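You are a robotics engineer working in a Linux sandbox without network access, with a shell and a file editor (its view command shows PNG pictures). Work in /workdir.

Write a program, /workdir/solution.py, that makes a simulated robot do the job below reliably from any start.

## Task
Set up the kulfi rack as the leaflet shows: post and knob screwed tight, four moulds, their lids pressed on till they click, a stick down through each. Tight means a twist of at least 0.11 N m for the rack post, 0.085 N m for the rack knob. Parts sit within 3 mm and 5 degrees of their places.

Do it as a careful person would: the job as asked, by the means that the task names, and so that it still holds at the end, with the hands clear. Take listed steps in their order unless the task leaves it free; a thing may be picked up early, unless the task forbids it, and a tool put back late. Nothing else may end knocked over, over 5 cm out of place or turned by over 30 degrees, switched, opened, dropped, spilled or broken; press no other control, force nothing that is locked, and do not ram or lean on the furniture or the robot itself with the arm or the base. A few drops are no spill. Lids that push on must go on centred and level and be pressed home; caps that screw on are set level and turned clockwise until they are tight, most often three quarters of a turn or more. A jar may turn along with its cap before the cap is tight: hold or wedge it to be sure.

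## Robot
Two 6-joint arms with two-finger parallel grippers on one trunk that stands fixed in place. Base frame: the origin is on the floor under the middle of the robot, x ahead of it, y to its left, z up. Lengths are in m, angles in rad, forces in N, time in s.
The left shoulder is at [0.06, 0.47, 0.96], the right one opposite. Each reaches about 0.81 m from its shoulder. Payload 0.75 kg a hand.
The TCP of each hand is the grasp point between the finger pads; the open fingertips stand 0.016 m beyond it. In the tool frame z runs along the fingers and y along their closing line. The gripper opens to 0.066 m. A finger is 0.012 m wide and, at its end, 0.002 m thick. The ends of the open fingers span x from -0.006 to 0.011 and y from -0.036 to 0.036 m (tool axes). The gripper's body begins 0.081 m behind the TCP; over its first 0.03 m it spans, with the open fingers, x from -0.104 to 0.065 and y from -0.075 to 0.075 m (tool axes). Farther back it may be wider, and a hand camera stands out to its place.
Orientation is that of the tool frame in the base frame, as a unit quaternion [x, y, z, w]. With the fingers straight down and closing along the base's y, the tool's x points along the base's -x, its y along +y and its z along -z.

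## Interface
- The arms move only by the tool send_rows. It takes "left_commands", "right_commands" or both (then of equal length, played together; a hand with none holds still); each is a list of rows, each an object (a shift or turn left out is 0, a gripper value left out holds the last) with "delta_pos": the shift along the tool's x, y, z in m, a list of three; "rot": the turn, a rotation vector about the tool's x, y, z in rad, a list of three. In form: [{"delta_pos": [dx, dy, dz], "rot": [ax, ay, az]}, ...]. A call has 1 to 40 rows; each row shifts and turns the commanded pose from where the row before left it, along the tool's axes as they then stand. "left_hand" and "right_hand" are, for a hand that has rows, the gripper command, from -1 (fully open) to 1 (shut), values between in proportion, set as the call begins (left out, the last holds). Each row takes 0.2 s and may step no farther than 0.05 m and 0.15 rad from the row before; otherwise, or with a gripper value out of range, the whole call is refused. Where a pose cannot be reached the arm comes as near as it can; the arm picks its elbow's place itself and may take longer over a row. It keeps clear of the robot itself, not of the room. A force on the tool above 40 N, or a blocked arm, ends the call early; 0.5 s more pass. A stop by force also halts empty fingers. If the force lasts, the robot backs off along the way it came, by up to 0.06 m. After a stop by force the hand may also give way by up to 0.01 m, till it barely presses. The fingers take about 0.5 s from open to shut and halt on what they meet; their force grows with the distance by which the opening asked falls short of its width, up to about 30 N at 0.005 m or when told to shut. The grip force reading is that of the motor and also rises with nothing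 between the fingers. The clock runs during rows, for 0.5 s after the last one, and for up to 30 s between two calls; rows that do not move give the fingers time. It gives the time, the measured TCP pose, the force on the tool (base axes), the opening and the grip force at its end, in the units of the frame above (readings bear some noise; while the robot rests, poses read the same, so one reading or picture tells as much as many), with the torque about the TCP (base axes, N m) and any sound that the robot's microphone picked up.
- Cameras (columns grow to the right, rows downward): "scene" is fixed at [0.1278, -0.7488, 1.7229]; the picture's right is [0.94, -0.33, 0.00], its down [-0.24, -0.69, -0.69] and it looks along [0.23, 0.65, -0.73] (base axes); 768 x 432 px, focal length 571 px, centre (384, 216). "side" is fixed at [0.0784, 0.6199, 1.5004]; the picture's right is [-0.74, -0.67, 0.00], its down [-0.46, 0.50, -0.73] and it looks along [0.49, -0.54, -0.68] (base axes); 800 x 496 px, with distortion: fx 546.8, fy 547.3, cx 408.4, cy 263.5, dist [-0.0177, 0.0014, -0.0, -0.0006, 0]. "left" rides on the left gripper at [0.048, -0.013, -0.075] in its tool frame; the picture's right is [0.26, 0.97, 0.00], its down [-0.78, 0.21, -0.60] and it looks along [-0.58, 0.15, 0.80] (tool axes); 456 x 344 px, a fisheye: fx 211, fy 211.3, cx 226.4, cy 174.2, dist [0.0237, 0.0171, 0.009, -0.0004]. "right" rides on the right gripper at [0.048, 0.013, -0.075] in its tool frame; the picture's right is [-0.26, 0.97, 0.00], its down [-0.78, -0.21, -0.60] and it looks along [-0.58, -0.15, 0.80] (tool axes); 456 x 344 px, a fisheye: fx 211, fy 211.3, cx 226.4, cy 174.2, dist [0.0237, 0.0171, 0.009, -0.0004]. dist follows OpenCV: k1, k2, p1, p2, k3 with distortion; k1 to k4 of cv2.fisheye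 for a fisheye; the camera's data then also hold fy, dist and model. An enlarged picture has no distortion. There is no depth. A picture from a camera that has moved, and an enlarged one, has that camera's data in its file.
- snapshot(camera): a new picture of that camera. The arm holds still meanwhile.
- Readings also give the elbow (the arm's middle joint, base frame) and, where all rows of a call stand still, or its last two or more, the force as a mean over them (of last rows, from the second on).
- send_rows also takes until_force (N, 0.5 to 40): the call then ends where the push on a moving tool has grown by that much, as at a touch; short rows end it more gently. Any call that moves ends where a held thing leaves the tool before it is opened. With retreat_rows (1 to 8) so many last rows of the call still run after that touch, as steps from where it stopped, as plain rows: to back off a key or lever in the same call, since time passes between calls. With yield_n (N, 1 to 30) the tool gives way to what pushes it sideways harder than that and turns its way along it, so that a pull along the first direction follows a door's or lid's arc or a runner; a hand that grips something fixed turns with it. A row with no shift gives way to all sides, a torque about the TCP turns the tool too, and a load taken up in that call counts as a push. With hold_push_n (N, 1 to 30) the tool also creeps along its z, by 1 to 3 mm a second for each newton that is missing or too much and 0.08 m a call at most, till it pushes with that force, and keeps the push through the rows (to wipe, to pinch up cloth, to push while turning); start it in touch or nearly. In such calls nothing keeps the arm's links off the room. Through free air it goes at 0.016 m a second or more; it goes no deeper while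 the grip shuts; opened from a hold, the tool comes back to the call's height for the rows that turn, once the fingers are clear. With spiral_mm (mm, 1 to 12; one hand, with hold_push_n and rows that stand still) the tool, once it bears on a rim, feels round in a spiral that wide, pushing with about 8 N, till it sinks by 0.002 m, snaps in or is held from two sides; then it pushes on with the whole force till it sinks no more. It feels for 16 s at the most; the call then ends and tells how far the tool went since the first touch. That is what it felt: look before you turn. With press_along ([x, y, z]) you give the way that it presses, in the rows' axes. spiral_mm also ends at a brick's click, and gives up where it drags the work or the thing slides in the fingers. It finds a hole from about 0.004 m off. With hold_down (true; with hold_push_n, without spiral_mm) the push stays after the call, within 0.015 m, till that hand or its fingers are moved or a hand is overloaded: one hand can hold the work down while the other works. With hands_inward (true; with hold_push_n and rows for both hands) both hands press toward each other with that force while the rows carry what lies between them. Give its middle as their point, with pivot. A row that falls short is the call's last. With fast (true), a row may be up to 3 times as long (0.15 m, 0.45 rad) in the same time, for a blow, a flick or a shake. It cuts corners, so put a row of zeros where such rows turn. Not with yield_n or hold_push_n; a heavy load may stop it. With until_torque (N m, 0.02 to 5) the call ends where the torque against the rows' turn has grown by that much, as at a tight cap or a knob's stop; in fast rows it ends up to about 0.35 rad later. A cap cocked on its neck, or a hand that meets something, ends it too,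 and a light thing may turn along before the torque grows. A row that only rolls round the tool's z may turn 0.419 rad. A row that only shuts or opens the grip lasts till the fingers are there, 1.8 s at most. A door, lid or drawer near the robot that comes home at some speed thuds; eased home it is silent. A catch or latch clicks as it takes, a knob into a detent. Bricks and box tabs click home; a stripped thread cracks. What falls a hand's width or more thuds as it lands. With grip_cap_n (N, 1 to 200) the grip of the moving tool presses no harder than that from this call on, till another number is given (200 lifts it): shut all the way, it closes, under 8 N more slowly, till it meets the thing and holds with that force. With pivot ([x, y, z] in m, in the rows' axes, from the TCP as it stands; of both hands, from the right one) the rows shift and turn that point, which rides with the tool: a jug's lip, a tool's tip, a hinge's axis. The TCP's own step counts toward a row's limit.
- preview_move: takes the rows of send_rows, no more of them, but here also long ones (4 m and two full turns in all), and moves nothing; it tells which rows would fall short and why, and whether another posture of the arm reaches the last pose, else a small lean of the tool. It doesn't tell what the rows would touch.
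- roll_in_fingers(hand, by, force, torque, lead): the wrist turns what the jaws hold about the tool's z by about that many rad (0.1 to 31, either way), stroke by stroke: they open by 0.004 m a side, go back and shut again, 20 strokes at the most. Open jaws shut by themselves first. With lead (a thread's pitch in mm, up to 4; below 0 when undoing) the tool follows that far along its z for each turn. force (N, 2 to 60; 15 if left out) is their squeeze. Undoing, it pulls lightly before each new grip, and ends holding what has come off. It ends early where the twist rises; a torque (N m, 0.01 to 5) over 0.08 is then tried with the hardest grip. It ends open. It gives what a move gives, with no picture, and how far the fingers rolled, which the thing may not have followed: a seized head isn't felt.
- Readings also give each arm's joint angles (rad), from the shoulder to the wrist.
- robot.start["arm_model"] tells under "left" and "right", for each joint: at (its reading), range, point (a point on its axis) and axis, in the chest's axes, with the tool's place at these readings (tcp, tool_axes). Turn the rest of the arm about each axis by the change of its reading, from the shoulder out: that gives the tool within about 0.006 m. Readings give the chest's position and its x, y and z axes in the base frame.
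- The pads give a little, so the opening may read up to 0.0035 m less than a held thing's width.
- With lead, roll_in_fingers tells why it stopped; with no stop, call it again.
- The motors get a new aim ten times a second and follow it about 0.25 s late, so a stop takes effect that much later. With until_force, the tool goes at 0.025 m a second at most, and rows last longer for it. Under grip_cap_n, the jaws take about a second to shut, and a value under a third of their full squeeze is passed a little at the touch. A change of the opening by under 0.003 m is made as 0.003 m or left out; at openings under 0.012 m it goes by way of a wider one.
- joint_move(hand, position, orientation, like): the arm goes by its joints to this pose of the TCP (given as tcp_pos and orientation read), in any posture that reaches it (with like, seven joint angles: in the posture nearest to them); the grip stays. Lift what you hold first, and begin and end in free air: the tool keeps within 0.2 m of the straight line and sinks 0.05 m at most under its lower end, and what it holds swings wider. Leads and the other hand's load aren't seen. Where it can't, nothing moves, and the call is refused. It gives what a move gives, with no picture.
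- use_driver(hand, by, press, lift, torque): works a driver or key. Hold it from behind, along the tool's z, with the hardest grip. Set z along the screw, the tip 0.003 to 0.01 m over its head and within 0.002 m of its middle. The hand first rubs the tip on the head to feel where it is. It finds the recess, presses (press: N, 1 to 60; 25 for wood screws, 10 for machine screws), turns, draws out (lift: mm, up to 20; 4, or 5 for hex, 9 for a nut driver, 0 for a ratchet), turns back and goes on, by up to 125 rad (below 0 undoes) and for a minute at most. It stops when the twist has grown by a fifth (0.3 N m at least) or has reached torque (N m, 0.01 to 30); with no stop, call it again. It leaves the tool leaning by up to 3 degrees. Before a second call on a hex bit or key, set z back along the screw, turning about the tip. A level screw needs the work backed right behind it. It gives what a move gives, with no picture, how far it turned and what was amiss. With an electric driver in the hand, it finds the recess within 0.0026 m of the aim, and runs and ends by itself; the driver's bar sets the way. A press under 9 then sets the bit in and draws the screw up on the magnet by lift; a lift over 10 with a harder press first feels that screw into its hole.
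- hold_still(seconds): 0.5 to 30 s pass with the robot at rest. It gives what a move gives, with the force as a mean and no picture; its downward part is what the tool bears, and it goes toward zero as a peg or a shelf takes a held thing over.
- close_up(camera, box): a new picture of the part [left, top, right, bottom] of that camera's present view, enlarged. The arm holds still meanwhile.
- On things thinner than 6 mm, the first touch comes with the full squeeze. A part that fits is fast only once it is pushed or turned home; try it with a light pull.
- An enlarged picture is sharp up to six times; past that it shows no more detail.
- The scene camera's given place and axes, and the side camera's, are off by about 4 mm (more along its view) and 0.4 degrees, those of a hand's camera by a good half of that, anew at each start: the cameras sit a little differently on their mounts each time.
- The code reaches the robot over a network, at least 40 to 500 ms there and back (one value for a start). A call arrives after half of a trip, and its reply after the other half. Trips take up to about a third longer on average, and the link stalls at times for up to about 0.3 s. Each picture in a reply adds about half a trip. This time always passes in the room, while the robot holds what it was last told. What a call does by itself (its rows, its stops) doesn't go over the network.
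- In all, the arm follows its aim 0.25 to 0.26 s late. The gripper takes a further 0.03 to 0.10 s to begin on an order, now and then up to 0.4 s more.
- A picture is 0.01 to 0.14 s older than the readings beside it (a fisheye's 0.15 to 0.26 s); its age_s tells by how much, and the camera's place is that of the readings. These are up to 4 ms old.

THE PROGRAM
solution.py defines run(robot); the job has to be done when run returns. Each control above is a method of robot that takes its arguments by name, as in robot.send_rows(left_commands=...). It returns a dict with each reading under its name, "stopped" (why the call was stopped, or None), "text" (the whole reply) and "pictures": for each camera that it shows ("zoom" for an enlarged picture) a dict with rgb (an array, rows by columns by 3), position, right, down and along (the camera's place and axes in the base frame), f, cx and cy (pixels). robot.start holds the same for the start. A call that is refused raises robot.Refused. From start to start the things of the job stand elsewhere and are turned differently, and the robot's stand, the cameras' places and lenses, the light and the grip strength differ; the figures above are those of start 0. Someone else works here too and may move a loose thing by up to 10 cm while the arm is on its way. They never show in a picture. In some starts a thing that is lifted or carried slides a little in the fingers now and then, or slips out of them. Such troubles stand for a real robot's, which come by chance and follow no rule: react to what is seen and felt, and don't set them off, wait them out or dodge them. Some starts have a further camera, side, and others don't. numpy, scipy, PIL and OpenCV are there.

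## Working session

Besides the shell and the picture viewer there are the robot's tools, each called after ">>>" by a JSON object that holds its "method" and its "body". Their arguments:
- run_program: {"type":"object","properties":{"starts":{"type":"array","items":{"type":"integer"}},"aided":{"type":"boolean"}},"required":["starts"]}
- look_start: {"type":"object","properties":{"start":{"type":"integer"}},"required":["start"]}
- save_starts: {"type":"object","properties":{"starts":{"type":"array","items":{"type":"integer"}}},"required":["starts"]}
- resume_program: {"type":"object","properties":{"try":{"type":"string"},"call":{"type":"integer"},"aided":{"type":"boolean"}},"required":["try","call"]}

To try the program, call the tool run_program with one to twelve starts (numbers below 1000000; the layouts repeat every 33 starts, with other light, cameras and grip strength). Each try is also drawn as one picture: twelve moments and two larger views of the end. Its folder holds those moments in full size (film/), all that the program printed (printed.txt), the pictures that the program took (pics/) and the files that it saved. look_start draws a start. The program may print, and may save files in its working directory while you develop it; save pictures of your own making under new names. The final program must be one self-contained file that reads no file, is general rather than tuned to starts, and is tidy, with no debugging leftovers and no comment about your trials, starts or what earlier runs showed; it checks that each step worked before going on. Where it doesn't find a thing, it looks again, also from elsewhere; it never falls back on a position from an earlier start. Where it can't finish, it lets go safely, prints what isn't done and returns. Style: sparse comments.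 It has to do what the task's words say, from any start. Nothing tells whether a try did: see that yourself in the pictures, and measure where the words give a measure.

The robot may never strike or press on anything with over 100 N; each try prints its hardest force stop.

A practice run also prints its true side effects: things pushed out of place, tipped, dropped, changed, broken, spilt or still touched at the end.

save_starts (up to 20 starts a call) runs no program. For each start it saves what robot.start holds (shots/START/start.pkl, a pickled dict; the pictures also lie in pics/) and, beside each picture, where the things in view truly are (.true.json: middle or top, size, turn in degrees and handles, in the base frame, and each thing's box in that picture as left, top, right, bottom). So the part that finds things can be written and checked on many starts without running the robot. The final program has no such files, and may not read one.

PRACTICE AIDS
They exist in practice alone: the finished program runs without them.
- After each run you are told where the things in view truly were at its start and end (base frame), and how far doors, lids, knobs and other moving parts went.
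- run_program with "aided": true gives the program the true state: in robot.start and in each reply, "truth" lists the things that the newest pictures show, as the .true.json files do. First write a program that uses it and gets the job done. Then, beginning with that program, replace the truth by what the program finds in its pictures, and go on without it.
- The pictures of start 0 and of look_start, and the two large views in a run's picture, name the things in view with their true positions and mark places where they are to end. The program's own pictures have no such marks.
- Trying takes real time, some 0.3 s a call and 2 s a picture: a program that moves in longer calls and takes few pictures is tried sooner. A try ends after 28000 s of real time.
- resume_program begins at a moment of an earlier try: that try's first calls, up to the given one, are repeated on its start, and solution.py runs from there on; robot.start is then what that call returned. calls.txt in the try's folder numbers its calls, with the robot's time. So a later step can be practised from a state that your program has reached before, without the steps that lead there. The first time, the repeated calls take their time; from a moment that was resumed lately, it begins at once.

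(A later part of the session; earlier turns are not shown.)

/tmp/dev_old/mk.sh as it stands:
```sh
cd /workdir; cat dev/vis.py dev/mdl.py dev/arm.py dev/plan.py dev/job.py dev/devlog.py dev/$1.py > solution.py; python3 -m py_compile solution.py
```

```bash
                ways = [(0, arm, arm.part, arm.part.local.inv)]
            else:
                ways = [(cost, arm, part, grasp) for arm in self.arms
                        for part, holds in [self.holds(arm, self.in_way(spot, margin))] for cost, grasp in holds]
            found, limit = None, np.inf
            for cost, arm, part, grasp in sorted(ways, key=lambda way: way[0])[:6]:
                for price, place in self.free_places(part, spot, arm):
                    if cost + price < limit:
                        total = cost + price + self.berth(arm, part, grasp, place, limit=limit - cost - price)[1]
                        if total < limit:
                            found, limit = (arm, part, grasp, place), total
            if not found:
                raise Trouble('no way to make room for the rack')
            arm, part, grasp, place = found
            log('## clear', part.name, part.pose, arm.name, place, limit)  #D
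            if not arm.part:
                self.pick(arm, part, grasp)
            self.put_down(arm, place)
        raise Trouble('the way is still not clear')

    def free_places(self, part, spot, arm):
        """The best few places on the board for putting a part aside, as (cost, pose)."""
        user = self.left if isinstance(part, Knob) else self.right
        others = np.vstack([body.points for body in self.things([part]) if body in self.parts + [self.blocks, self.cradles]])
        found = []
        for u, v in product(np.arange(-.14, .15, .02), np.arange(-.39, .4, .02)):
            place = self.board.pose @ Pose([u, v, 0])
            free = min(np.linalg.norm(others[:, :2] - place.p[:2], axis=1).min() - .025, apart(place.p, spot) - .14)
            reach = beyond(apart(place.p, user.shoulder), .4, .15) + beyond(apart(place.p, arm.shoulder), .5, .08)
            if free > .008 and reach < 12 and self.clearance(part.at(place), spot) > .02:
                found.append((reach + beyond(-free, -.05, .025) + 2 * apart(place.p, part.pose.p), place))
        return sorted(found, key=lambda pair: pair[0])[:6]

    def bring_rack(self):
        """Slides the rack to the work spot, by the web between two holes."""
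        arm, rack = self.right, self.rack
        self.search()
        self.spot = self.choose_spot()
        log('spot', self.spot * 1000, [apart(self.spot, a.shoulder).round(3) for a in self.arms])  #D
        self.make_room(self.spot, .012)
        if apart(self.spot, rack.pose.p) < .01:
            return
        grasps = [turn @ Pose([-.038, 0, PLATE + .006], pointing(0, tilt)) for turn in turns(90) for tilt in range(0, 50, 10)]
        shift = (self.spot - rack.pose.p) * [1, 1, 0]
        pose = self.room([rack]).best(arm, [rack.pose @ grasp for grasp in grasps], .058,
                                      extra=lambda pose: 5 * pose.z[2] + arm.strain(pose.shifted(shift)))[0]
        if not pose:
            raise Trouble('the rack is out of reach')
        grasp = rack.pose.inv @ pose
        self.go(arm, pose.shifted(Z * .05), .058, [pose, pose.shifted(shift)])
        self.check_rack(self.look(arm, {rack: lying(.003, .02)}))
        self.review()
        if self.in_way(self.spot, .006):
            raise Trouble('something lies in the way of the rack')
        arm.settle((rack.pose @ grasp).shifted(Z * .022), .0015, .003)
        self.look(arm)
        arm.move(rack.pose @ grasp)
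        arm.grip(0)
        if not .028 < arm.opening < .039:
            raise Trouble('the fingers missed the rack')
        held = arm.pose.inv @ rack.pose
        try:
            arm.move(arm.pose.shifted((self.spot - rack.pose.p) * [1, 1, 0] + Z * .002), step=.005, free=False)
        finally:
            pose = arm.pose @ held
            rack.pose = Pose([*pose.p[:2], BOARD_TOP], swing(pose.z, Z) @ pose.R)
        arm.grip(.058)
        arm.move(arm.pose.shifted(Z * .05), step=.006, still=2)
        self.check_rack(self.look(arm, {rack: lying(.005, .06)}))
        if apart(self.spot, rack.pose.p) > .02:
            raise Trouble('the rack did not come along')

    def seat(self, kind, hole):
        return self.rack.pose @ Pose([*hole, kind.level])

    def below(self, kind, hole):
        """What a part of that kind is put on."""
        parts = [part for part in self.parts if part.hole == hole and part.carrier is self.rack]
        return {Knob: parts, Stick: [part for part in parts if isinstance(part, Lid)]}.get(kind) or parts + [self.rack]

    def fetch(self, kind):
        """Takes a part of that kind in hand, after turning the rack if need be; returns the arm and the hole to fill."""
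        taken = [part.hole for part in self.parts if isinstance(part, kind) and part.carrier is self.rack]
        holes = [hole for hole in ([(0, 0)] if kind in (Post, Knob) else HOLES) if hole not in taken]
        for may_turn in kind not in (Post, Knob) and not self.right.part, False:
            self.search()
            hands = [(arm, arm.part, [(0, arm.part.local.inv)]) for arm in self.arms if arm.part]
            hands = hands or [(arm, *self.holds(arm, self.unused(kind))) for arm in self.arms]
            hands = [hand for hand in hands if hand[2]]
            if not hands:
                raise Trouble(f'no way to take a {kind.__name__.lower()}')
            easiest = min(hands, key=lambda hand: hand[2][0][0])
            ways = []
            for (arm, part, holds), hole in product(hands, holes):
                way = (easiest[2][0][0] + 3 if may_turn else np.inf,)
                for cost, grasp in holds:
                    if cost < way[0]:
                        cost += self.berth(arm, part, grasp, self.seat(kind, hole), self.below(kind, hole), way[0] - cost)[1]
                        way = (cost, arm, part, grasp, hole) if cost < way[0] else way
                ways += [way] * (len(way) > 1)
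            log('plan', kind.__name__, easiest[0].name, easiest[2][0][0], [(round(float(w[0]), 1), w[1].name[0]) for w in ways])  #D
            if ways:
                far = lambda way: apart(self.seat(kind, way[4]).p, way[1].shoulder)
                _, arm, part, grasp, hole = min(ways, key=lambda way: way[0] - 30 * far(way) * may_turn)
                if not arm.part:
                    self.pick(arm, part, grasp)
                return arm, hole
            if may_turn:
                self.offer(easiest[0], holes)
        raise Trouble(f'no way to bring a {kind.__name__.lower()} to its place')

    def offer(self, arm, holes):
        """Turns the rack by its knob, always the way that tightens, till these holes face the arm."""
        def aside(turn):
            at = self.rack.pose
            angles = [bearing(at.p, at @ [*hole, 0]) - turn - bearing(at.p, arm.shoulder) for hole in holes]
            return sorted(abs((a + 180) % 360 - 180) for a in angles)[:2][-1] + turn / 50

        angle, knob, hand = np.radians(min(range(15, 266, 5), key=aside)), self.parts[1], self.right
        log('## spin', np.degrees(angle))  #D
        if not self.left.part:
            self.make_room(self.rack.pose.p, .006)
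        self.straddle(knob)
        hand.roll(-angle / 2 - hand.angles[5])
        hand.grip(0)
        back = (self.spot - self.rack.pose.p) * [1, 1, 0]
        hand.move(hand.pose.shifted(Z * .007 + unit(back) * min(np.linalg.norm(back), .005)), free=False)
        before = hand.angles[5]
        try:
            hand.roll(angle, .15)
        finally:
            self.rack.pose = self.rack.pose @ Pose(R=about(2, before - hand.angles[5]))
        hand.grip(knob.opening)
        self.leave_rack(.2)

    def confirm(self, arm, part, hole, height=0.):
        """Looks whether a part that was let go sits in its seat, or that far above it; if not, it counts as lying about."""
        seat = self.seat(type(part), hole).shifted(Z * height)
        top = seat @ (part.foot + Z * (part.entry + .01))
        fit = self.look(arm, {self.rack: lying(.001, .01), part: np.diag([.001, .001, .003, .03, .03, .001])}, focus=(top, .06))
        seat = self.seat(type(part), hole).shifted(Z * height)
        off, share = seat.inv @ part.pose, fit.seen(part)
        log('left at', off, share)  #D
        part.hole = hole
        if share < .2 or abs(off.p[2]) > .004 or off.z[2] < np.cos(.12):
            part.ride(None)
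            part.lost = share < .2
            raise Trouble(f'the {part.name} does not sit right')
        part.pose = seat

    def set_on(self, kind):
        """Stands the post or the knob on its stud."""
        arm, hole = self.fetch(kind)
        part, under, height = arm.part, self.below(kind, hole), kind.entry - kind.catch
        mouth, point = self.hover(arm, self.seat(kind, hole), under, .0008)
        self.enter(arm, mouth, part.catch, under, point)
        self.let_go(arm, self.rack, self.seat(kind, hole).shifted(Z * height))
        part.turned = 0
        self.confirm(arm if point is None else self.other(arm), part, hole, height)

    def screw(self, part):
        """Turns the post or the knob down, till it is so tight that the rack turns along under the hand's push."""
        arm = self.right
        if part.carrier is not self.rack:
            self.set_on(type(part))
        self.make_room(self.rack.pose.p, .006)
        self.straddle(part)
        arm.roll(-2.4 - arm.angles[5])
        twist = lambda: arm.reply['right_wrist_torque'][2]
        tight = False
        while not tight and part.turned < part.thread + 14:
            for i, angle in enumerate([4.8] if part.turned + 6 < part.thread else [1.2] * 4):
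                part.turned += arm.roll(angle, .4, .00016, .0015 * (i == 0), None if i else 0)
                log('  turned', part.turned, twist(), arm.opening * 1000)  #D
                if not arm.holds(part):
                    part.lost, part.carrier, part.local = True, None, part.pose
                    raise Trouble(f'the {part.name} is not on its stud')
                if twist() > .13:
                    tight = self.tighten(twist)
                    break
            arm.send([arm.aim @ Pose(-Z * .0015)] * (1 + 4 * tight), part.opening if tight else None)
            if not tight:
                arm.roll(-2.4 - arm.angles[5], opening=part.opening - .008)
        part.local = Pose(Z * (part.level + (part.entry - part.catch) * (part.turned < .7 * part.thread)))
        self.leave_rack(.8)
        if not tight or part.turned < .7 * part.thread:
            part.turned = 0
            raise Trouble(f'the {part.name} did not screw down')
        part.done = True

    def tighten(self, twist):
        """Pushes harder, which holds the rack better, till the twist is well over what is asked."""
        arm, pushed = self.right, 0
        for push in 0, .003, .003, .004:
            if arm.angles[5] < 2.65:
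                arm.roll(.25, .1, press=push)
                pushed += push
                log('  twist', twist())  #D
                if twist() > .21 or twist() < .09:
                    break
        tight = twist() > .21
        arm.aim, aim = arm.aim, arm.aim @ Pose(-Z * pushed)
        arm.send([aim])
        return tight

    def put_mould(self):
        arm, hole = self.fetch(Mould)
        part, seat = arm.part, self.seat(Mould, hole)
        mouth = self.hover(arm, seat, [self.rack], .004, False)[0]
        arm.move(self.aim(arm, seat @ part.foot + Z * .04))
        self.measure(arm, [self.rack])
        arm.move(self.aim(arm, seat @ part.foot + Z * part.drop), step=.003, free=False)
        log('foot', part.drop, (part.pose.p - seat.p) * 1000, part.pose.z)  #D
        if (part.pose @ part.foot)[2] > mouth[2] - .04:
            raise Trouble('the mould did not go in')
        self.let_go(arm, self.rack, seat)
        self.confirm(arm, part, hole)

    def put_lid(self):
        arm, hole = self.fetch(Lid)
        part, seat, under = arm.part, self.seat(Lid, hole), self.below(Lid, hole)
        mouth, point = self.hover(arm, seat, under, .001)
        self.enter(arm, mouth, .006, under, point)
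        home = self.aim(arm, seat.p)
        for newtons in 12, 22, 27, 32, 36:
            arm.press(home, newtons)
            if 'snap' in arm.reply['text'] or 'click' in arm.reply['text']:
                break
        else:
            raise Trouble('the lid did not click')
        log('snap', newtons, (part.pose.p - seat.p) * 1000)  #D
        arm.press(home, newtons + 3)
        arm.press(arm.pose, 0)
        self.let_go(arm, self.rack, seat)
        self.confirm(arm if point is None else self.other(arm), part, hole)

    def put_stick(self):
        arm, hole = self.fetch(Stick)
        part, seat, under = arm.part, self.seat(Stick, hole), self.below(Stick, hole)
        mouth, point = self.hover(arm, seat, under, .0012)
        self.enter(arm, mouth, .012, under, point)
        arm.move(self.aim(arm, seat.p + Z * .008), free=False)
        arm.move(self.aim(arm, seat.p - Z * .002), step=.002, free=False)
        log('foot', (part.pose.p - seat.p) * 1000, part.pose.z)  #D
        if part.pose.p[2] > seat.p[2] + .005:
            raise Trouble('the stick did not go down')
        self.let_go(arm, self.rack, seat)
        self.confirm(arm if point is None else self.other(arm), part, hole)

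    def recover(self):
        """Brings the hands back into free air, with what they still hold."""
        for arm in self.arms:
            arm.sync()
            if arm.part and not arm.holds(arm.part):
                arm.part.ride(None)
                arm.part.lost, arm.part = True, None
            if not arm.part and arm.squeeze > 5:
                arm.grip(min(arm.opening + .02, WIDEST))
            if arm.pose.p[2] < arm.clear - .005:
                arm.move(arm.pose.shifted(Z * (arm.clear - arm.pose.p[2])), step=.005, free=False)

    def attempt(self, step, tries=6):
        for _ in range(tries):
            try:
                self.recover() if _ else None
                step()
                return True
            except (Trouble, self.robot.Refused) as trouble:
                print(f'Trouble: {trouble}')
                log('TROUBLE', trouble)  #D
        return False

    def stand_down(self):
        for arm in self.arms:
            if arm.part:
                self.put_down(arm, arm.part.origin)
        for arm in self.arms:
            self.park(arm)

    def run(self):
        post, knob = self.parts[:2]
        steps = [('finding the parts', self.survey), ('bringing the rack within reach', self.bring_rack),
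                 ('the post', partial(self.screw, post)), ('the knob', partial(self.screw, knob))]
        steps += [(f'{name} {n}', step) for name, step in (('mould', self.put_mould), ('lid', self.put_lid), ('stick', self.put_stick))
                  for n in range(1, 5)]
        self.recover()
        for i, (name, step) in enumerate(steps):
            mark(self, name)  #D
            if not self.attempt(step):
                print('Not done:', ', '.join(name for name, _ in steps[i:]))
                self.attempt(self.recover, 1)
                break
        else:
            print('The kulfi rack is set up.')
        self.attempt(self.stand_down, 3)


def run(robot):
    Job(robot).run()
E
python3 - <<'E'
s=open('/workdir/dev/mdl.py').read()
s=s.replace("BOARD_TOP = .742\n","BOARD_TOP, BOARD_HALF = .742, np.array([.18, .43])\n")
s=s.replace("TABLE = [box(","""# how the parts sit in the board's blocks and cradles
STORES = dict(post=[Pose([-.115, .2, 0])], mould=[Pose([.0515, .15 + .075 * i, .033], swing(Z, X)) for i in range(4)],
              stick=[Pose([.11, -.18 - .035 * i, 0]) for i in range(4)])
TABLE = [box(""")
open('/workdir/dev/mdl.py','w').write(s)
E
cat > dev/devlog.py <<'E'
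import pickle, time, traceback
LOG=open('log.txt','w'); REC=[]; FR=[]; NOW=[0]; TRUTH={}
def fmt(x):
    if isinstance(x,Pose): return f'<{np.round(x.p*1000,1).tolist()} z{np.round(x.z,3).tolist()}>'.replace(', ',' ')
    if isinstance(x,np.ndarray): return '['+' '.join(f'{v:.4g}' for v in np.round(x.ravel(),3 if abs(x).max()<1.01 else 2 if abs(x).max()<7 else 1)+0)+']'
    if isinstance(x,(float,np.floating)): return f'{x:.3g}'
    if isinstance(x,(tuple,list)): return '('+' '.join(fmt(v) for v in x)+')'
    return str(x)
def log(*a): print(*[fmt(x) for x in a],file=LOG,flush=True)
def trace(A,what,*a):
    r=A.reply; e=A.aim.twist_to(A.read); NOW[0]=r['time_s']
    extra=[l for l in r['text'].split('\n') if not l.startswith(('left_','right_','chest','time_s','left joints','right joints'))]
    log(' .',round(r['time_s']),A.name[0],what,*[x for x in a if x],(A.pose.p*1000).round(1),'lag',(e[:3]*1000).round(),'F',A.force.round(),'Tz',r[A.name+'_wrist_torque'][2],'op',round(A.opening*1e4)/10,round(A.squeeze),*extra)
def record(A,pic,box,reply,cam=None):
    pic=dict(pic); pic['rgb']=cv2.imencode('.jpg',np.ascontiguousarray(pic['rgb'][...,::-1]),[1,93,cv2.IMWRITE_JPEG_SAMPLING_FACTOR,0x111111])[1]
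    REC.append(dict(pic=pic,cam=cam or A.name,zoom=box,arm=A.name,op=A.opening,hand=(A.pose.p,A.pose.R),eye=(A.camera()[0].p,A.camera()[0].R),truth=reply.get('truth'),t=reply['time_s']))
def sighted(A,f,before,free):
    t=before.twist_to(f.camera.pose); o=f.outlines[0]
    REC[-1].update(eye=(f.camera.pose.p,f.camera.pose.R),uv=o.uv.astype(np.float32),w=f.weight.astype(np.float32),bodies=[(b.name,b.pose.p,b.pose.R) for b in f.bodies],before=(before.p,before.R))
    log('pic',len(REC)-1,A.name[0],'zoom' if REC[-1]['zoom'] else '',(t[:3]*1000).round(1),np.degrees(t[3:]).round(1),len(f.weight),round(float(f.weight.mean()),2) if len(f.weight) else 0,*[(b.name,b.pose,int((f.owner==f.bodies.index(b)).sum()),round(float(f.seen(b)),2)) for b in free])
def friction(A,free,start):
    q=A.angles; FR.append(dict(arm=A.name,q=q,load=A.loads(q),lag=A.joints(A.aim)[0]-q,side=A.side.copy(),free=free,moved=q-start,slack=A.slack.copy()))
def mark(J,name): log('##',name,'t',round(NOW[0]),'cpu',round(time.process_time()))
def run(robot):
    try: Job(robot).run()
    except Exception: log(traceback.format_exc()); raise
    finally:
        mark(None,'end'); pickle.dump(dict(rec=REC,start=robot.start,fr=FR),open('rec.pkl','wb'))
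E
cat > dev/mk.sh <<'E'
cd /workdir; cat dev/vis.py dev/mdl.py dev/arm.py dev/plan.py dev/job.py dev/devlog.py ${1:+dev/$1.py} > solution.py; python3 -m py_compile solution.py
E
sh dev/mk.sh; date; python3 - <<'E'
import pickle
s=pickle.load(open('/workdir/shots/3/start.pkl','rb')); print({k:(v if not isinstance(v,(dict,str)) else type(v)) for k,v in s.items()}); print({k:(v if k!='rgb' else v.shape) for k,v in s['pictures']['left'].items()})
r=pickle.load(open('/workdir/runs/020_start12/rec.pkl','rb'))['rec'][13]; print(r['zoom'],{k:v for k,v in r['pic'].items() if k!='rgb'})
E
```

```text
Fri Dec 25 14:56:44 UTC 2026
{'stopped': None, 'text': <class 'str'>, 'time_s': 0.0, 'left_tcp_pos': [0.366, 0.2024, 1.0215], 'left_orientation': [0.001, 1.0, 0.003, -0.004], 'left_force': [0.2, -0.8, 0.1], 'left_wrist_torque': [0.09, 0.0, 0.0], 'left_opening': 0.0659, 'left_grasp_force': 0.1, 'left_joint angles': [0.717, 0.169, 0.0, 1.482, 0.002, 1.499, 0.717], 'left_elbow': [0.142, 0.3979, 1.2459], 'right_tcp_pos': [0.3408, -0.096, 1.0086], 'right_orientation': [-0.001, 1.0, -0.005, -0.004], 'right_force': [-0.2, -0.6, 0.2], 'right_wrist_torque': [0.0, 0.0, 0.03], 'right_opening': 0.0659, 'right_grasp_force': 0.1, 'right_joint angles': [0.927, 0.394, 0.0, 1.196, 0.0, 1.564, 0.923], 'right_elbow': [0.1619, -0.3339, 1.214], 'chest position': [-0.0, 0.0001, 0.96], 'chest axes': [[1.0, -0.0002, 0.0], [0.0002, 1.0, 0.0], [0.0, 0.0, 1.0]], 'pictures': <class 'dict'>, 'arm_model': <class 'dict'>}
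{'position': array([0.3192, 0.1901, 1.0961]), 'right': array([-0.2557,  0.9667,  0.0062]), 'down': array([0.7796, 0.2024, 0.5927]), 'along': array([ 0.5718,  0.1564, -0.8054]), 'f': 211.0, 'cx': 226.4, 'cy': 174.2, 'fy': 211.3, 'dist': array([ 0.0237,  0.0171,  0.009 , -0.0004]), 'model': 'fisheye', 'age_s': 0.24, 'rgb': (344, 456, 3)}
[184, 47, 260, 123] {'position': array([ 0.2876, -0.2476,  0.9358]), 'right': array([-0.9839,  0.0612,  0.1676]), 'down': array([0.1725, 0.085 , 0.9814]), 'along': array([ 0.0457,  0.9945, -0.0942]), 'f': 1036.4, 'cx': 253.1, 'cy': 711.9, 'age_s': 0.232}
```

```bash
cd /workdir; ls dev; wc -l dev/*.py; cat dev/mk.sh; nproc; free -g
```

```text
arm.py
bundle.py
core0.py
dbg.py
devlog.py
e1.py
e2.py
e3.py
e4.py
e5.py
e6.py
e7.py
e8.py
f1.py
f2.py
fr.py
g1.py
g2.py
g3.py
geo.py
job.py
k1.py
k2.py
k3.py
lg.sh
mdl.py
mk.sh
mont.py
out
plan.py
plot.py
s1.py
s2.py
summ.py
t1.py
t2.py
t3.py
t4.py
t5.py
t6.py
t7.py
t8.py
t9.py
top.py
vis.py
   243 dev/arm.py
    29 dev/bundle.py
    54 dev/core0.py
    49 dev/dbg.py
    28 dev/devlog.py
    16 dev/e1.py
    23 dev/e2.py
    29 dev/e3.py
    21 dev/e4.py
    35 dev/e5.py
    22 dev/e6.py
     9 dev/e7.py
    44 dev/e8.py
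     9 dev/f1.py
    69 dev/f2.py
     8 dev/fr.py
    20 dev/g1.py
     9 dev/g2.py
    10 dev/g3.py
    52 dev/geo.py
   804 dev/job.py
    12 dev/k1.py
    23 dev/k2.py
    11 dev/k3.py
    49 dev/mdl.py
    15 dev/mont.py
    61 dev/plan.py
    13 dev/plot.py
    16 dev/s1.py
    21 dev/s2.py
    12 dev/summ.py
    12 dev/t1.py
    28 dev/t2.py
    10 dev/t3.py
    16 dev/t4.py
    13 dev/t5.py
    15 dev/t6.py
    30 dev/t7.py
    14 dev/t8.py
    20 dev/t9.py
    13 dev/top.py
   473 dev/vis.py
  2460 total
cd /workdir; cat dev/vis.py dev/mdl.py dev/arm.py dev/plan.py dev/job.py dev/devlog.py ${1:+dev/$1.py} > solution.py; python3 -m py_compile solution.py
2
               total        used        free      shared  buff/cache   available
Mem:               3           0           3           0           0           3
Swap:              0           0           0
```

```bash
cd /workdir; cat dev/vis.py
```

```text
from collections import namedtuple
from functools import lru_cache, partial
from itertools import product

import numpy as np
import cv2
from scipy.ndimage import gaussian_filter1d, maximum_filter1d
from scipy.spatial import ConvexHull
from scipy.spatial.transform import Rotation

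X, Y, Z = np.eye(3)


def unit(v):
    v = np.asarray(v, float)
    return v / (np.linalg.norm(v, axis=-1, keepdims=True) + 1e-12)


def rot(v):
    return Rotation.from_rotvec(v).as_matrix()


def rotvec(R):
    return Rotation.from_matrix(R).as_rotvec()


def swing(a, b):
    """The shortest turn that takes direction a to direction b."""
    n = np.cross(unit(a), unit(b))
    return rot(unit(n) * np.arctan2(np.linalg.norm(n), unit(a) @ unit(b)))


class Trouble(Exception):
    pass


class Pose:
    def __init__(self, p=(0, 0, 0), R=np.eye(3)):
        self.p, self.R = np.array(p, float), np.array(R, float)

    def __matmul__(self, other):
        if isinstance(other, Pose):
            return Pose(self @ other.p, self.R @ other.R)
        return np.asarray(other, float) @ self.R.T + self.p

    @property
    def inv(self):
        return Pose(-self.p @ self.R, self.R.T)

    @property
    def z(self):
        return self.R[:, 2]

    def shifted(self, d):
        return Pose(self.p + d, self.R)

    def twisted(self, t):
        return Pose(self.p + t[:3], rot(t[3:]) @ self.R)

    def twist_to(self, other):
        return np.r_[other.p - self.p, rotvec(other.R @ self.R.T)]

    def toward(self, other, share):
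        return self.twisted(share * self.twist_to(other))


# ---------------------------------------------------------------- shapes

OTHER, GREEN, STEEL, WOOD, PINK, BLACK = range(6)
# log(R/G), log(B/G) and weighted log brightness, all against the green board
TINT = np.array([[.15, .08, 0], [0, 0, 0], [.11, .11, 0], [.32, -.18, -.04], [.56, .29, -.04], [.11, .11, -.38]])


def ring(z, r, at=(0, 0)):
    a = np.linspace(0, 2 * np.pi, int(np.clip(r * 6000 + .4, 24, 130)), endpoint=False)
    return (np.c_[at[0] + r * np.cos(a), at[1] + r * np.sin(a), 0 * a + z],
            np.c_[-np.sin(a), np.cos(a), 0 * a])


def segment(a, b):
    n = int(np.clip(np.linalg.norm(b - a) / .001 + .4, 3, 200))
    return a + (b - a) * ((np.arange(n) + .5) / n)[:, None], np.tile(unit(b - a), (n, 1))


def joined(lines):
    return [np.vstack(part) for part in zip(*lines)]


class Cone:
    """A frustum along z."""

    def __init__(self, stuff, z0, z1, r0, r1=None, at=(0, 0)):
        self.stuff, self.z0, self.z1, self.r0, self.r1 = stuff, z0, z1, r0, r1 or r0
        self.at, self.slope = np.array([*at, 0]), (self.r1 - r0) / (z1 - z0)
        self.rims = [ring(z0, r0, at), ring(z1, self.r1, at)]
        self.centre, self.radius = self.at + Z * (z0 + z1) / 2, np.hypot((z1 - z0) / 2, max(r0, self.r1))
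        rings = np.linspace([z0, r0], [z1, self.r1], min(int((z1 - z0) / .005), 30) + 2)
        self.points = np.vstack([ring(z, r, at)[0][::6] for z, r in rings])

    def edges(self, eye):
        e = eye - self.at
        c = (self.r0 + self.slope * (e[2] - self.z0)) / (np.hypot(e[0], e[1]) + 1e-9)
        lines = list(self.rims)
        for side in (-1, 1) if abs(c) < 1 else ():
            a = np.arctan2(e[1], e[0]) + side * np.arccos(c)
            u = np.array([np.cos(a), np.sin(a), 0])
            lines.append(segment(self.at + u * self.r0 + Z * self.z0, self.at + u * self.r1 + Z * self.z1))
        return joined(lines)

    def hit(self, eye, d):
        e = eye - self.at
        ta, tb = (self.z0 - e[2]) / d[:, 2], (self.z1 - e[2]) / d[:, 2]
        t0, t1 = np.maximum(np.minimum(ta, tb), 0), np.maximum(ta, tb)
        r, dr = self.r0 + self.slope * (e[2] - self.z0), self.slope * d[:, 2]
        a, b, c = (d[:, :2] ** 2).sum(1) - dr ** 2, d[:, :2] @ e[:2] - r * dr, e[:2] @ e[:2] - r * r
        disc = b * b - a * c
        t = (-b - np.sqrt(np.abs(disc))) / (a + 1e-15)
        t = np.where((disc > 0) & (t > t0), t, np.inf)
        t = np.where((a * t0 + 2 * b) * t0 + c < 0, t0, t)
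        return np.where(t < t1, t, np.inf)

    def gap(self, P):
        P = P - self.at
        z = np.clip(P[:, 2], self.z0, self.z1)
        out = np.c_[np.hypot(P[:, 0], P[:, 1]) - self.r0 - self.slope * (z - self.z0),
                    np.maximum(self.z0 - P[:, 2], P[:, 2] - self.z1)]
        return np.linalg.norm(np.maximum(out, 0), axis=1) + np.minimum(out.max(1), 0)


class Hull:
    """A convex solid; with holes, a thin plate in the xy plane."""

    def __init__(self, stuff, points, holes=(), bore=0.):
        self.stuff, self.holes, self.bore = stuff, np.array(holes).reshape(-1, 2), bore
        hull = ConvexHull(points)
        self.planes, P = np.unique(hull.equations.round(7), axis=0), hull.points
        creases = {tuple(sorted(np.delete(hull.simplices[i], k))) for i, near in enumerate(hull.neighbors)
                   for k, j in enumerate(near) if hull.equations[i, :3] @ hull.equations[j, :3] < .95}
        lines = [segment(P[i], P[j]) for i, j in sorted(creases)]
        lines += [ring(z, bore, at) for at in self.holes for z in (P[:, 2].min(), P[:, 2].max())]
        self.lines, self.centre = joined(lines), (P.min(0) + P.max(0)) / 2
        self.radius, self.points = np.linalg.norm(P - self.centre, axis=1).max(), np.vstack([P, self.lines[0][::5]])

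    def edges(self, eye):
        return self.lines

    def hit(self, eye, d):
        rate = d @ self.planes[:, :3].T + 1e-12
        t = -(self.planes[:, :3] @ eye + self.planes[:, 3]) / rate
        t0, t1 = np.where(rate < 0, t, 0).max(1), np.where(rate > 0, t, np.inf).min(1)
        solid = (t0 < t1) & (t1 > 0)
        for at in self.holes:
            solid &= np.maximum(*(np.linalg.norm(eye[:2] + s[:, None] * d[:, :2] - at, axis=1)
                                  for s in (t0, t1))) > self.bore
        return np.where(solid, t0, np.inf)

    def gap(self, P):
        gap = (P @ self.planes[:, :3].T + self.planes[:, 3]).max(1)
        for at in self.holes:
            gap = np.maximum(gap, self.bore - np.linalg.norm(P[:, :2] - at, axis=1))
        return gap


def box(stuff, xs, ys, zs, **holes):
    return Hull(stuff, [(x, y, z) for x in xs for y in ys for z in zs], **holes)


class Body:
    """Pieces at a pose, which may ride on another body."""
    lost = False

    def __init__(self, name, pieces, pose=Pose(), carrier=None):
        self.name, self.pieces, self.local, self.carrier = name, pieces, pose, carrier

    @property
    def pose(self):
        return self.carrier.pose @ self.local if self.carrier else self.local

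    @pose.setter
    def pose(self, pose):
        self.local = self.carrier.pose.inv @ pose if self.carrier else pose

    def ride(self, carrier):
        pose, self.carrier = self.pose, carrier
        self.pose = pose

    def follows(self, other):
        return self is other or bool(self.carrier) and self.carrier.follows(other)

    def at(self, pose):
        return Body(self.name, self.pieces, pose)

    @property
    def points(self):
        return self.pose @ np.vstack([piece.points for piece in self.pieces])


class Obstacles:
    def __init__(self, bodies):
        self.pieces = [(body.pose.inv, piece, body.pose @ piece.points) for body in bodies for piece in body.pieces]
        self.names = [body.name for body in bodies for _ in body.pieces]  #D
        self.centres = np.array([body.pose @ piece.centre for body in bodies for piece in body.pieces])
        self.radii = np.array([piece.radius for _, piece, _ in self.pieces])

    def gap(self, bodies, enough=.02, least=-1):
        """The clearance of the bodies; it is only worked out between least and enough."""
        gap = enough
        for body in bodies:
            centres = body.pose @ [piece.centre for piece in body.pieces]
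            radii, back = np.array([piece.radius for piece in body.pieces]), body.pose.inv
            rough = np.linalg.norm(self.centres[:, None] - centres, axis=2) - self.radii[:, None] - radii
            for i in np.flatnonzero(rough.min(1) < gap):
                into, other, points = self.pieces[i]
                near = [p for p, g in zip(body.pieces, other.gap(into @ centres) - radii) if g < gap]
                if near:
                    found = other.gap(into @ (body.pose @ np.vstack([p.points for p in near]))).min()
                    if other.radius < .15:
                        found = min(found, *(p.gap(back @ points).min() for p in near))
                    if found < gap: self.nearest = self.names[i]  #D
                    gap = min(gap, found)
                    if gap < least:
                        return gap
        return gap


def cast(bodies, eye, rays):
    """Distance, material and body index of what each ray meets first."""
    far, stuff, which = np.full(len(rays), 9.), np.full(len(rays), OTHER), np.full(len(rays), -1)
    for i, body in enumerate(bodies):
        back = body.pose.inv
        e, d = back @ eye, rays @ back.R.T + 1e-12
        for piece in body.pieces:
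            c = piece.centre - e
            near = np.flatnonzero(c @ c - (d @ c) ** 2 < piece.radius ** 2)
            if len(near):
                t = piece.hit(e, d[near])
                first = t < far[near]
                near = near[first]
                far[near], stuff[near], which[near] = t[first], piece.stuff, i
    return far, stuff, which


# ---------------------------------------------------------------- pictures

class View:
    def __init__(self, pic):
        axes = np.array([pic['right'], pic['down'], pic['along']], float).T
        self.read = Pose(pic['position'], Rotation.from_matrix(axes).as_matrix())
        self.f = np.array([pic['f'], pic.get('fy', pic['f'])])
        self.c = np.array([pic['cx'], pic['cy']]) - .5
        self.fisheye = pic.get('model') == 'fisheye'
        k = np.array(pic.get('dist', np.zeros(4)), float)
        self.k = np.r_[k[3::-1] if self.fisheye else k[1::-1], 1]
        self.rgb = cv2.GaussianBlur(np.asarray(pic['rgb'], np.float32), (0, 0), .6)
        self.size = np.array(self.rgb.shape[1::-1])
        L = np.log(self.rgb + 10)
        self.tint = np.dstack([L[..., 0] - L[..., 1], L[..., 2] - L[..., 1], .3 * L[..., 1]])
        greenish = (self.tint[..., :2] @ [1, .75] < -.13) & (self.tint[..., 0] < .03) & (self.rgb[..., 1] > 90)
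        self.board = np.median(self.tint[greenish], 0) if greenish.sum() > 200 else np.array([-.1, -.2, 1.55])

    def px(self, Q):
        """Pixels of points given in the camera's frame."""
        r = np.hypot(Q[..., 0], Q[..., 1]) + 1e-12
        t = np.arctan2(r, Q[..., 2])
        t = np.minimum(t, 1.7) if self.fisheye else np.tan(np.minimum(t, 1.2))
        return Q[..., :2] * (t * np.polyval(self.k, t * t) / r)[..., None] * self.f + self.c

    def rays(self, uv):
        n = (np.asarray(uv, float) - self.c) / self.f
        t = d = np.hypot(n[..., 0], n[..., 1]) + 1e-12
        for _ in range(10):
            t = .4 * t + .6 * d / np.polyval(self.k, t * t)
        t = t if self.fisheye else np.arctan(t)
        return np.concatenate([n * (np.sin(t) / d)[..., None], np.cos(t)[..., None]], -1)

    def shows(self, uv, margin=2):
        inside = ((uv >= margin) & (uv < self.size - 1 - margin)).all(-1)
        return inside & (np.linalg.norm(uv - self.c, axis=-1) < 236) if self.fisheye else inside

    def likeness(self, uv, stuff):
        """How much the picture looks like that material at these pixels, from 0 to 1."""
        u, v = np.clip(np.round(uv), 0, self.size - 1).astype(int).T
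        tint = np.minimum(self.tint[v, u] - self.board, [1, 1, 0])
        worth = np.exp(-(((tint[:, None] - TINT[1:]) * [1, 1, .6]) ** 2).sum(2) / .005) + 1e-300
        return worth[:, stuff - 1] / worth.sum(1)

    def sample(self, image, uv):
        return cv2.remap(image, uv.astype(np.float32), None, cv2.INTER_CUBIC, borderMode=cv2.BORDER_REPLICATE)


class Outline:
    """The visible outlines of some bodies in one view, and the picture's edges across them."""
    STEP = .5

    def __init__(self, view, camera, bodies, traced, reach):
        eye, found = camera.p, []
        for i in traced:
            body = bodies[i]
            P, T = joined([piece.edges(body.pose.inv @ eye) for piece in body.pieces])
            found.append((body.pose @ P, T @ body.pose.R.T, np.full((len(P), 1), i)))
        P, T, owner = joined(found)
        Q = camera.inv @ P
        uv = view.px(Q)
        keep = np.flatnonzero(view.shows(uv, 4))
        keep = keep[cast(bodies, eye, unit(P[keep] - eye))[0] > np.linalg.norm(Q[keep], axis=1) - .001]
        along = view.px(Q[keep] + 1e-5 * T[keep] @ camera.R) - uv[keep]
        normal = unit(along)[:, ::-1] * [1, -1]
        (da, a, ia), (db, b, ib) = (cast(bodies, eye, view.rays(uv[keep] + s * normal) @ camera.R.T) for s in (-.4, .4))
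        outline = ((ia != ib) | (a != b) | (np.abs(da - db) > .005)) & ~((a == BLACK) & (b == BLACK))
        chosen = np.flatnonzero(outline)
        chosen = chosen[np.unique((uv[keep][chosen] // 3) @ [1, 4096], return_index=True)[1]]
        keep, normal = keep[chosen], normal[chosen]
        a, b = (cast(bodies, eye, view.rays(uv[keep] + s * normal) @ camera.R.T)[1] for s in (-2, 2))
        clear = (a == BLACK) | (b == BLACK)
        clear = ~clear | np.array([bodies[i].pieces[0].stuff == BLACK for i in owner[keep, 0]], bool)
        keep, normal, a, b = keep[clear], normal[clear], a[clear], b[clear]
        self.P, self.owner, self.uv = P[keep], owner[keep, 0], uv[keep]
        self.keep = keep  #D
        # pixels across the outline for each metre that a point moves
        self.gain = np.stack([((view.px(Q[keep] + 1e-6 * e) - self.uv) * normal).sum(1) for e in camera.R], 1) * 1e6
        self.offsets = np.arange(-reach - 2, reach + 2.1, self.STEP)
        if not len(keep):
            self.score = self.place = np.zeros((0, len(self.offsets)))
            return
        grid = self.uv[:, None] + self.offsets[:, None] * normal[:, None]
        side = normal[:, None, ::-1] * [1, -1]
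        rgb, tint = (sum(view.sample(image, grid + s * side) for s in (-1, 0, 1)) / 3 for image in (view.rgb, view.tint))
        slope = np.linalg.norm(np.gradient(rgb, self.STEP, axis=1), axis=2)
        before, after = np.roll(slope, 1, 1), np.roll(slope, -1, 1)
        peak = (slope > before) & (slope >= after) & view.shows(grid)
        peak[:, :4] = peak[:, -4:] = False
        self.place = self.offsets + self.STEP * .5 * peak * (after - before) / (np.abs(before + after - 2 * slope) + 1e-6)
        expected = TINT[a] - TINT[b]
        match = ((np.roll(tint, 4, 1) - np.roll(tint, -4, 1)) @ expected[..., None])[..., 0]
        match = np.clip(1.05 * match / ((expected ** 2).sum(1)[:, None] + 1e-9), 0, 1)
        match[(a == b) | (a == OTHER) | (b == OTHER)] = .5
        match = np.maximum(match, .5 * ((a == STEEL) | (b == STEEL))[:, None])
        strength = slope / (rgb.mean(2) + 40)
        self.score = peak * match * strength ** 2 / (strength ** 2 + .05 ** 2)


class Fit:
    """Refines poses against the edges in a picture.

    free maps the camera (a Body without pieces) and any bodies, carriers first, to matrices
    whose columns are the twists of one standard deviation.
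    """

    def __init__(self, view, camera, bodies, free, traced):
        self.view, self.camera, self.bodies, self.free = view, camera, bodies, free
        self.traced = [i for i, body in enumerate(bodies) if body in traced]
        self.origin = {body: body.local for body in free}
        ends = np.cumsum([0] + [A.shape[1] for A in free.values()])
        self.span = {body: slice(*ends[i:i + 2]) for i, body in enumerate(free)}
        self.x, self.cov = np.zeros(ends[-1]), np.eye(ends[-1])
        self.search()
        for reach, blurs in ((7, (3, 2, 1.5)), (4, (1.5, 1, .8)), (3, (.9, .7, .6))):
            self.trace(reach)
            self.settle(blurs)

    def place(self, x):
        self.x = x
        for body, A in self.free.items():
            body.local = self.origin[body]
            body.pose = body.pose.twisted(A @ x[self.span[body]])

    def trace(self, reach):
        o = Outline(self.view, self.camera.pose, self.bodies, self.traced, reach)
        self.outlines, self.views = [o], [self.view]  #D
        P, gain, self.owner, self.offsets, self.score, self.where = o.P, o.gain, o.owner, o.offsets, o.score, o.place
        self.J = np.zeros((len(P), len(self.x)))
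        for body, A in self.free.items():
            sign = np.array([other.follows(body) for other in self.bodies], float)[self.owner] - (body is self.camera)
            self.J[:, self.span[body]] = sign[:, None] * np.c_[gain, np.cross(P - body.pose.p, gain)] @ A

    def search(self):
        self.trace(1)
        if len(self.J) < 8:
            return
        spread = np.percentile(np.linalg.norm(self.J, axis=1), 80)
        if spread < 1.2:
            return
        self.trace(int(min(3.5 * spread + 3, 60)))
        pick = np.arange(0, len(self.J), 1 + len(self.J) // 400)
        J, rng = self.J[pick], np.random.default_rng(0)
        mean, cov = np.zeros(len(self.x)), 1.5 * np.eye(len(self.x))
        for blur in np.geomspace(max(spread / 3, 1.5), 1.5, 5) / Outline.STEP:
            field = gaussian_filter1d(maximum_filter1d(self.score[pick], 2 * int(blur) + 1, axis=1), blur / 2, axis=1)
            field[:, [0, -1]] = field.mean(1, keepdims=True)
            tries = rng.multivariate_normal(mean, cov, 1500)
            cell = np.clip((tries @ J.T - self.offsets[0]) / Outline.STEP + .5, 0, len(self.offsets) - 1).astype(int)
            worth = field[np.arange(len(J)), cell].mean(1) - .004 * (tries ** 2).sum(1)
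            best = tries[np.argsort(-worth)[:40]]
            mean, cov = best[:12].mean(0), 1.5 * np.atleast_2d(np.cov(best.T)) + 1e-6 * np.eye(len(mean))
        self.place(mean)

    def settle(self, blurs):
        step = np.zeros(len(self.x))
        for blur in np.repeat(blurs, 3):
            miss = self.where - (self.J @ step)[:, None]
            w = self.score ** 2 * np.exp(-.5 * (miss / blur) ** 2)
            miss = (w * miss).sum(1) / (w.sum(1) + 1e-12)
            weight = w.sum(1) / (w.sum(1) + .08)
            Jw = self.J.T * weight / (1.6 * blur) ** 2
            self.cov = np.linalg.inv(Jw @ self.J + np.eye(len(step)))
            step = step + self.cov @ (Jw @ miss - self.x - step)
        self.weight = weight
        self.miss = miss  #D
        self.place(self.x + step)

    def seen(self, body):
        """The share of the body's outline that the picture bears out."""
        mine = self.weight[self.owner == self.bodies.index(body)]
        return mine.sum() / (len(mine) + 4)

    def covariance(self, body):
        A, s = self.free[body], self.span[body]
        return A @ self.cov[s, s] @ A.T


class Sight(namedtuple('Sight', 'view camera hands')):
    """A view with its camera's pose and the robot's own parts as they stood."""

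    def find(self, P, bodies):
        """Which of the points are in sight, and their pixels."""
        uv, way = self.view.px(self.camera.inv @ P), P - self.camera.p
        i = np.flatnonzero(self.view.shows(uv))
        i = i[cast(bodies + self.hands, self.camera.p, unit(way[i]))[0] > np.linalg.norm(way[i], axis=1)]
        return i, uv[i]


class Chart:
    """A grid over the bench on which the colours in some sights are gathered; the known bodies hide parts of it."""

    def __init__(self, sights, bodies, origin, xs, ys, cell=.003):
        self.sights, self.bodies, self.cell, self.origin, self.layers = sights, bodies, cell, origin, {}
        self.grid = np.stack(np.meshgrid(np.arange(*xs, cell), np.arange(*ys, cell), [0.], indexing='ij'), -1)[:, :, 0]

    def layer(self, height, stuff):
        """The likeness to a material at that height, and whether it could be seen."""
        if (height, stuff) not in self.layers:
            P = self.origin @ (self.grid.reshape(-1, 3) + Z * height)
            total, weight = np.zeros((2, len(P)))
            for sight in self.sights:
                i, uv = sight.find(P, self.bodies)
                near = np.linalg.norm(P[i] - sight.camera.p, axis=1) ** -3
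                total[i] += sight.view.likeness(uv, stuff) * near
                weight[i] += near
            self.layers[height, stuff] = [a.reshape(self.grid.shape[:2]).astype(np.float32)
                                          for a in (total / (weight + 1e-9), weight > 0)]
        return self.layers[height, stuff]

    def match(self, body, heights, rim):
        """How well the body fits at each cell: its cross-sections have its colour, a rim round them has not."""
        n = int((np.linalg.norm(body.points[:, :2], axis=1).max() + rim) / self.cell) + 1
        P = np.mgrid[-n:n + 1, -n:n + 1, :1].reshape(3, -1).T * self.cell
        score = 0
        for height in heights:
            gap = np.min([piece.gap(body.pose.inv @ (P + Z * height)) for piece in body.pieces], 0).reshape(2 * n + 1, -1)
            for sign, kernel in (1, gap < .0005), (-1, (gap > .004) & (gap < rim)):
                like, seen = (cv2.filter2D(image, -1, kernel / max(kernel.sum(), 1), borderType=cv2.BORDER_CONSTANT)
                              for image in self.layer(height, body.pieces[0].stuff))
                score = score + sign * like / (seen * .7 + .3) / len(heights)
        return score

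    def best(self, body, rests, heights, count=1, rim=.012):
        """The best matches as (score, pose) for a body that rests in one of these ways, no two in one place."""
        scores, found = np.array([self.match(body.at(rest), heights, rim) for rest in rests]), []
        for _ in range(count):
            k, i, j = np.unravel_index(scores.argmax(), scores.shape)
            found.append((scores[k, i, j], self.origin @ rests[k].shifted(self.grid[i, j])))
            scores[:, np.linalg.norm(self.grid - self.grid[i, j], axis=2) < .042] = -1
        return found
```

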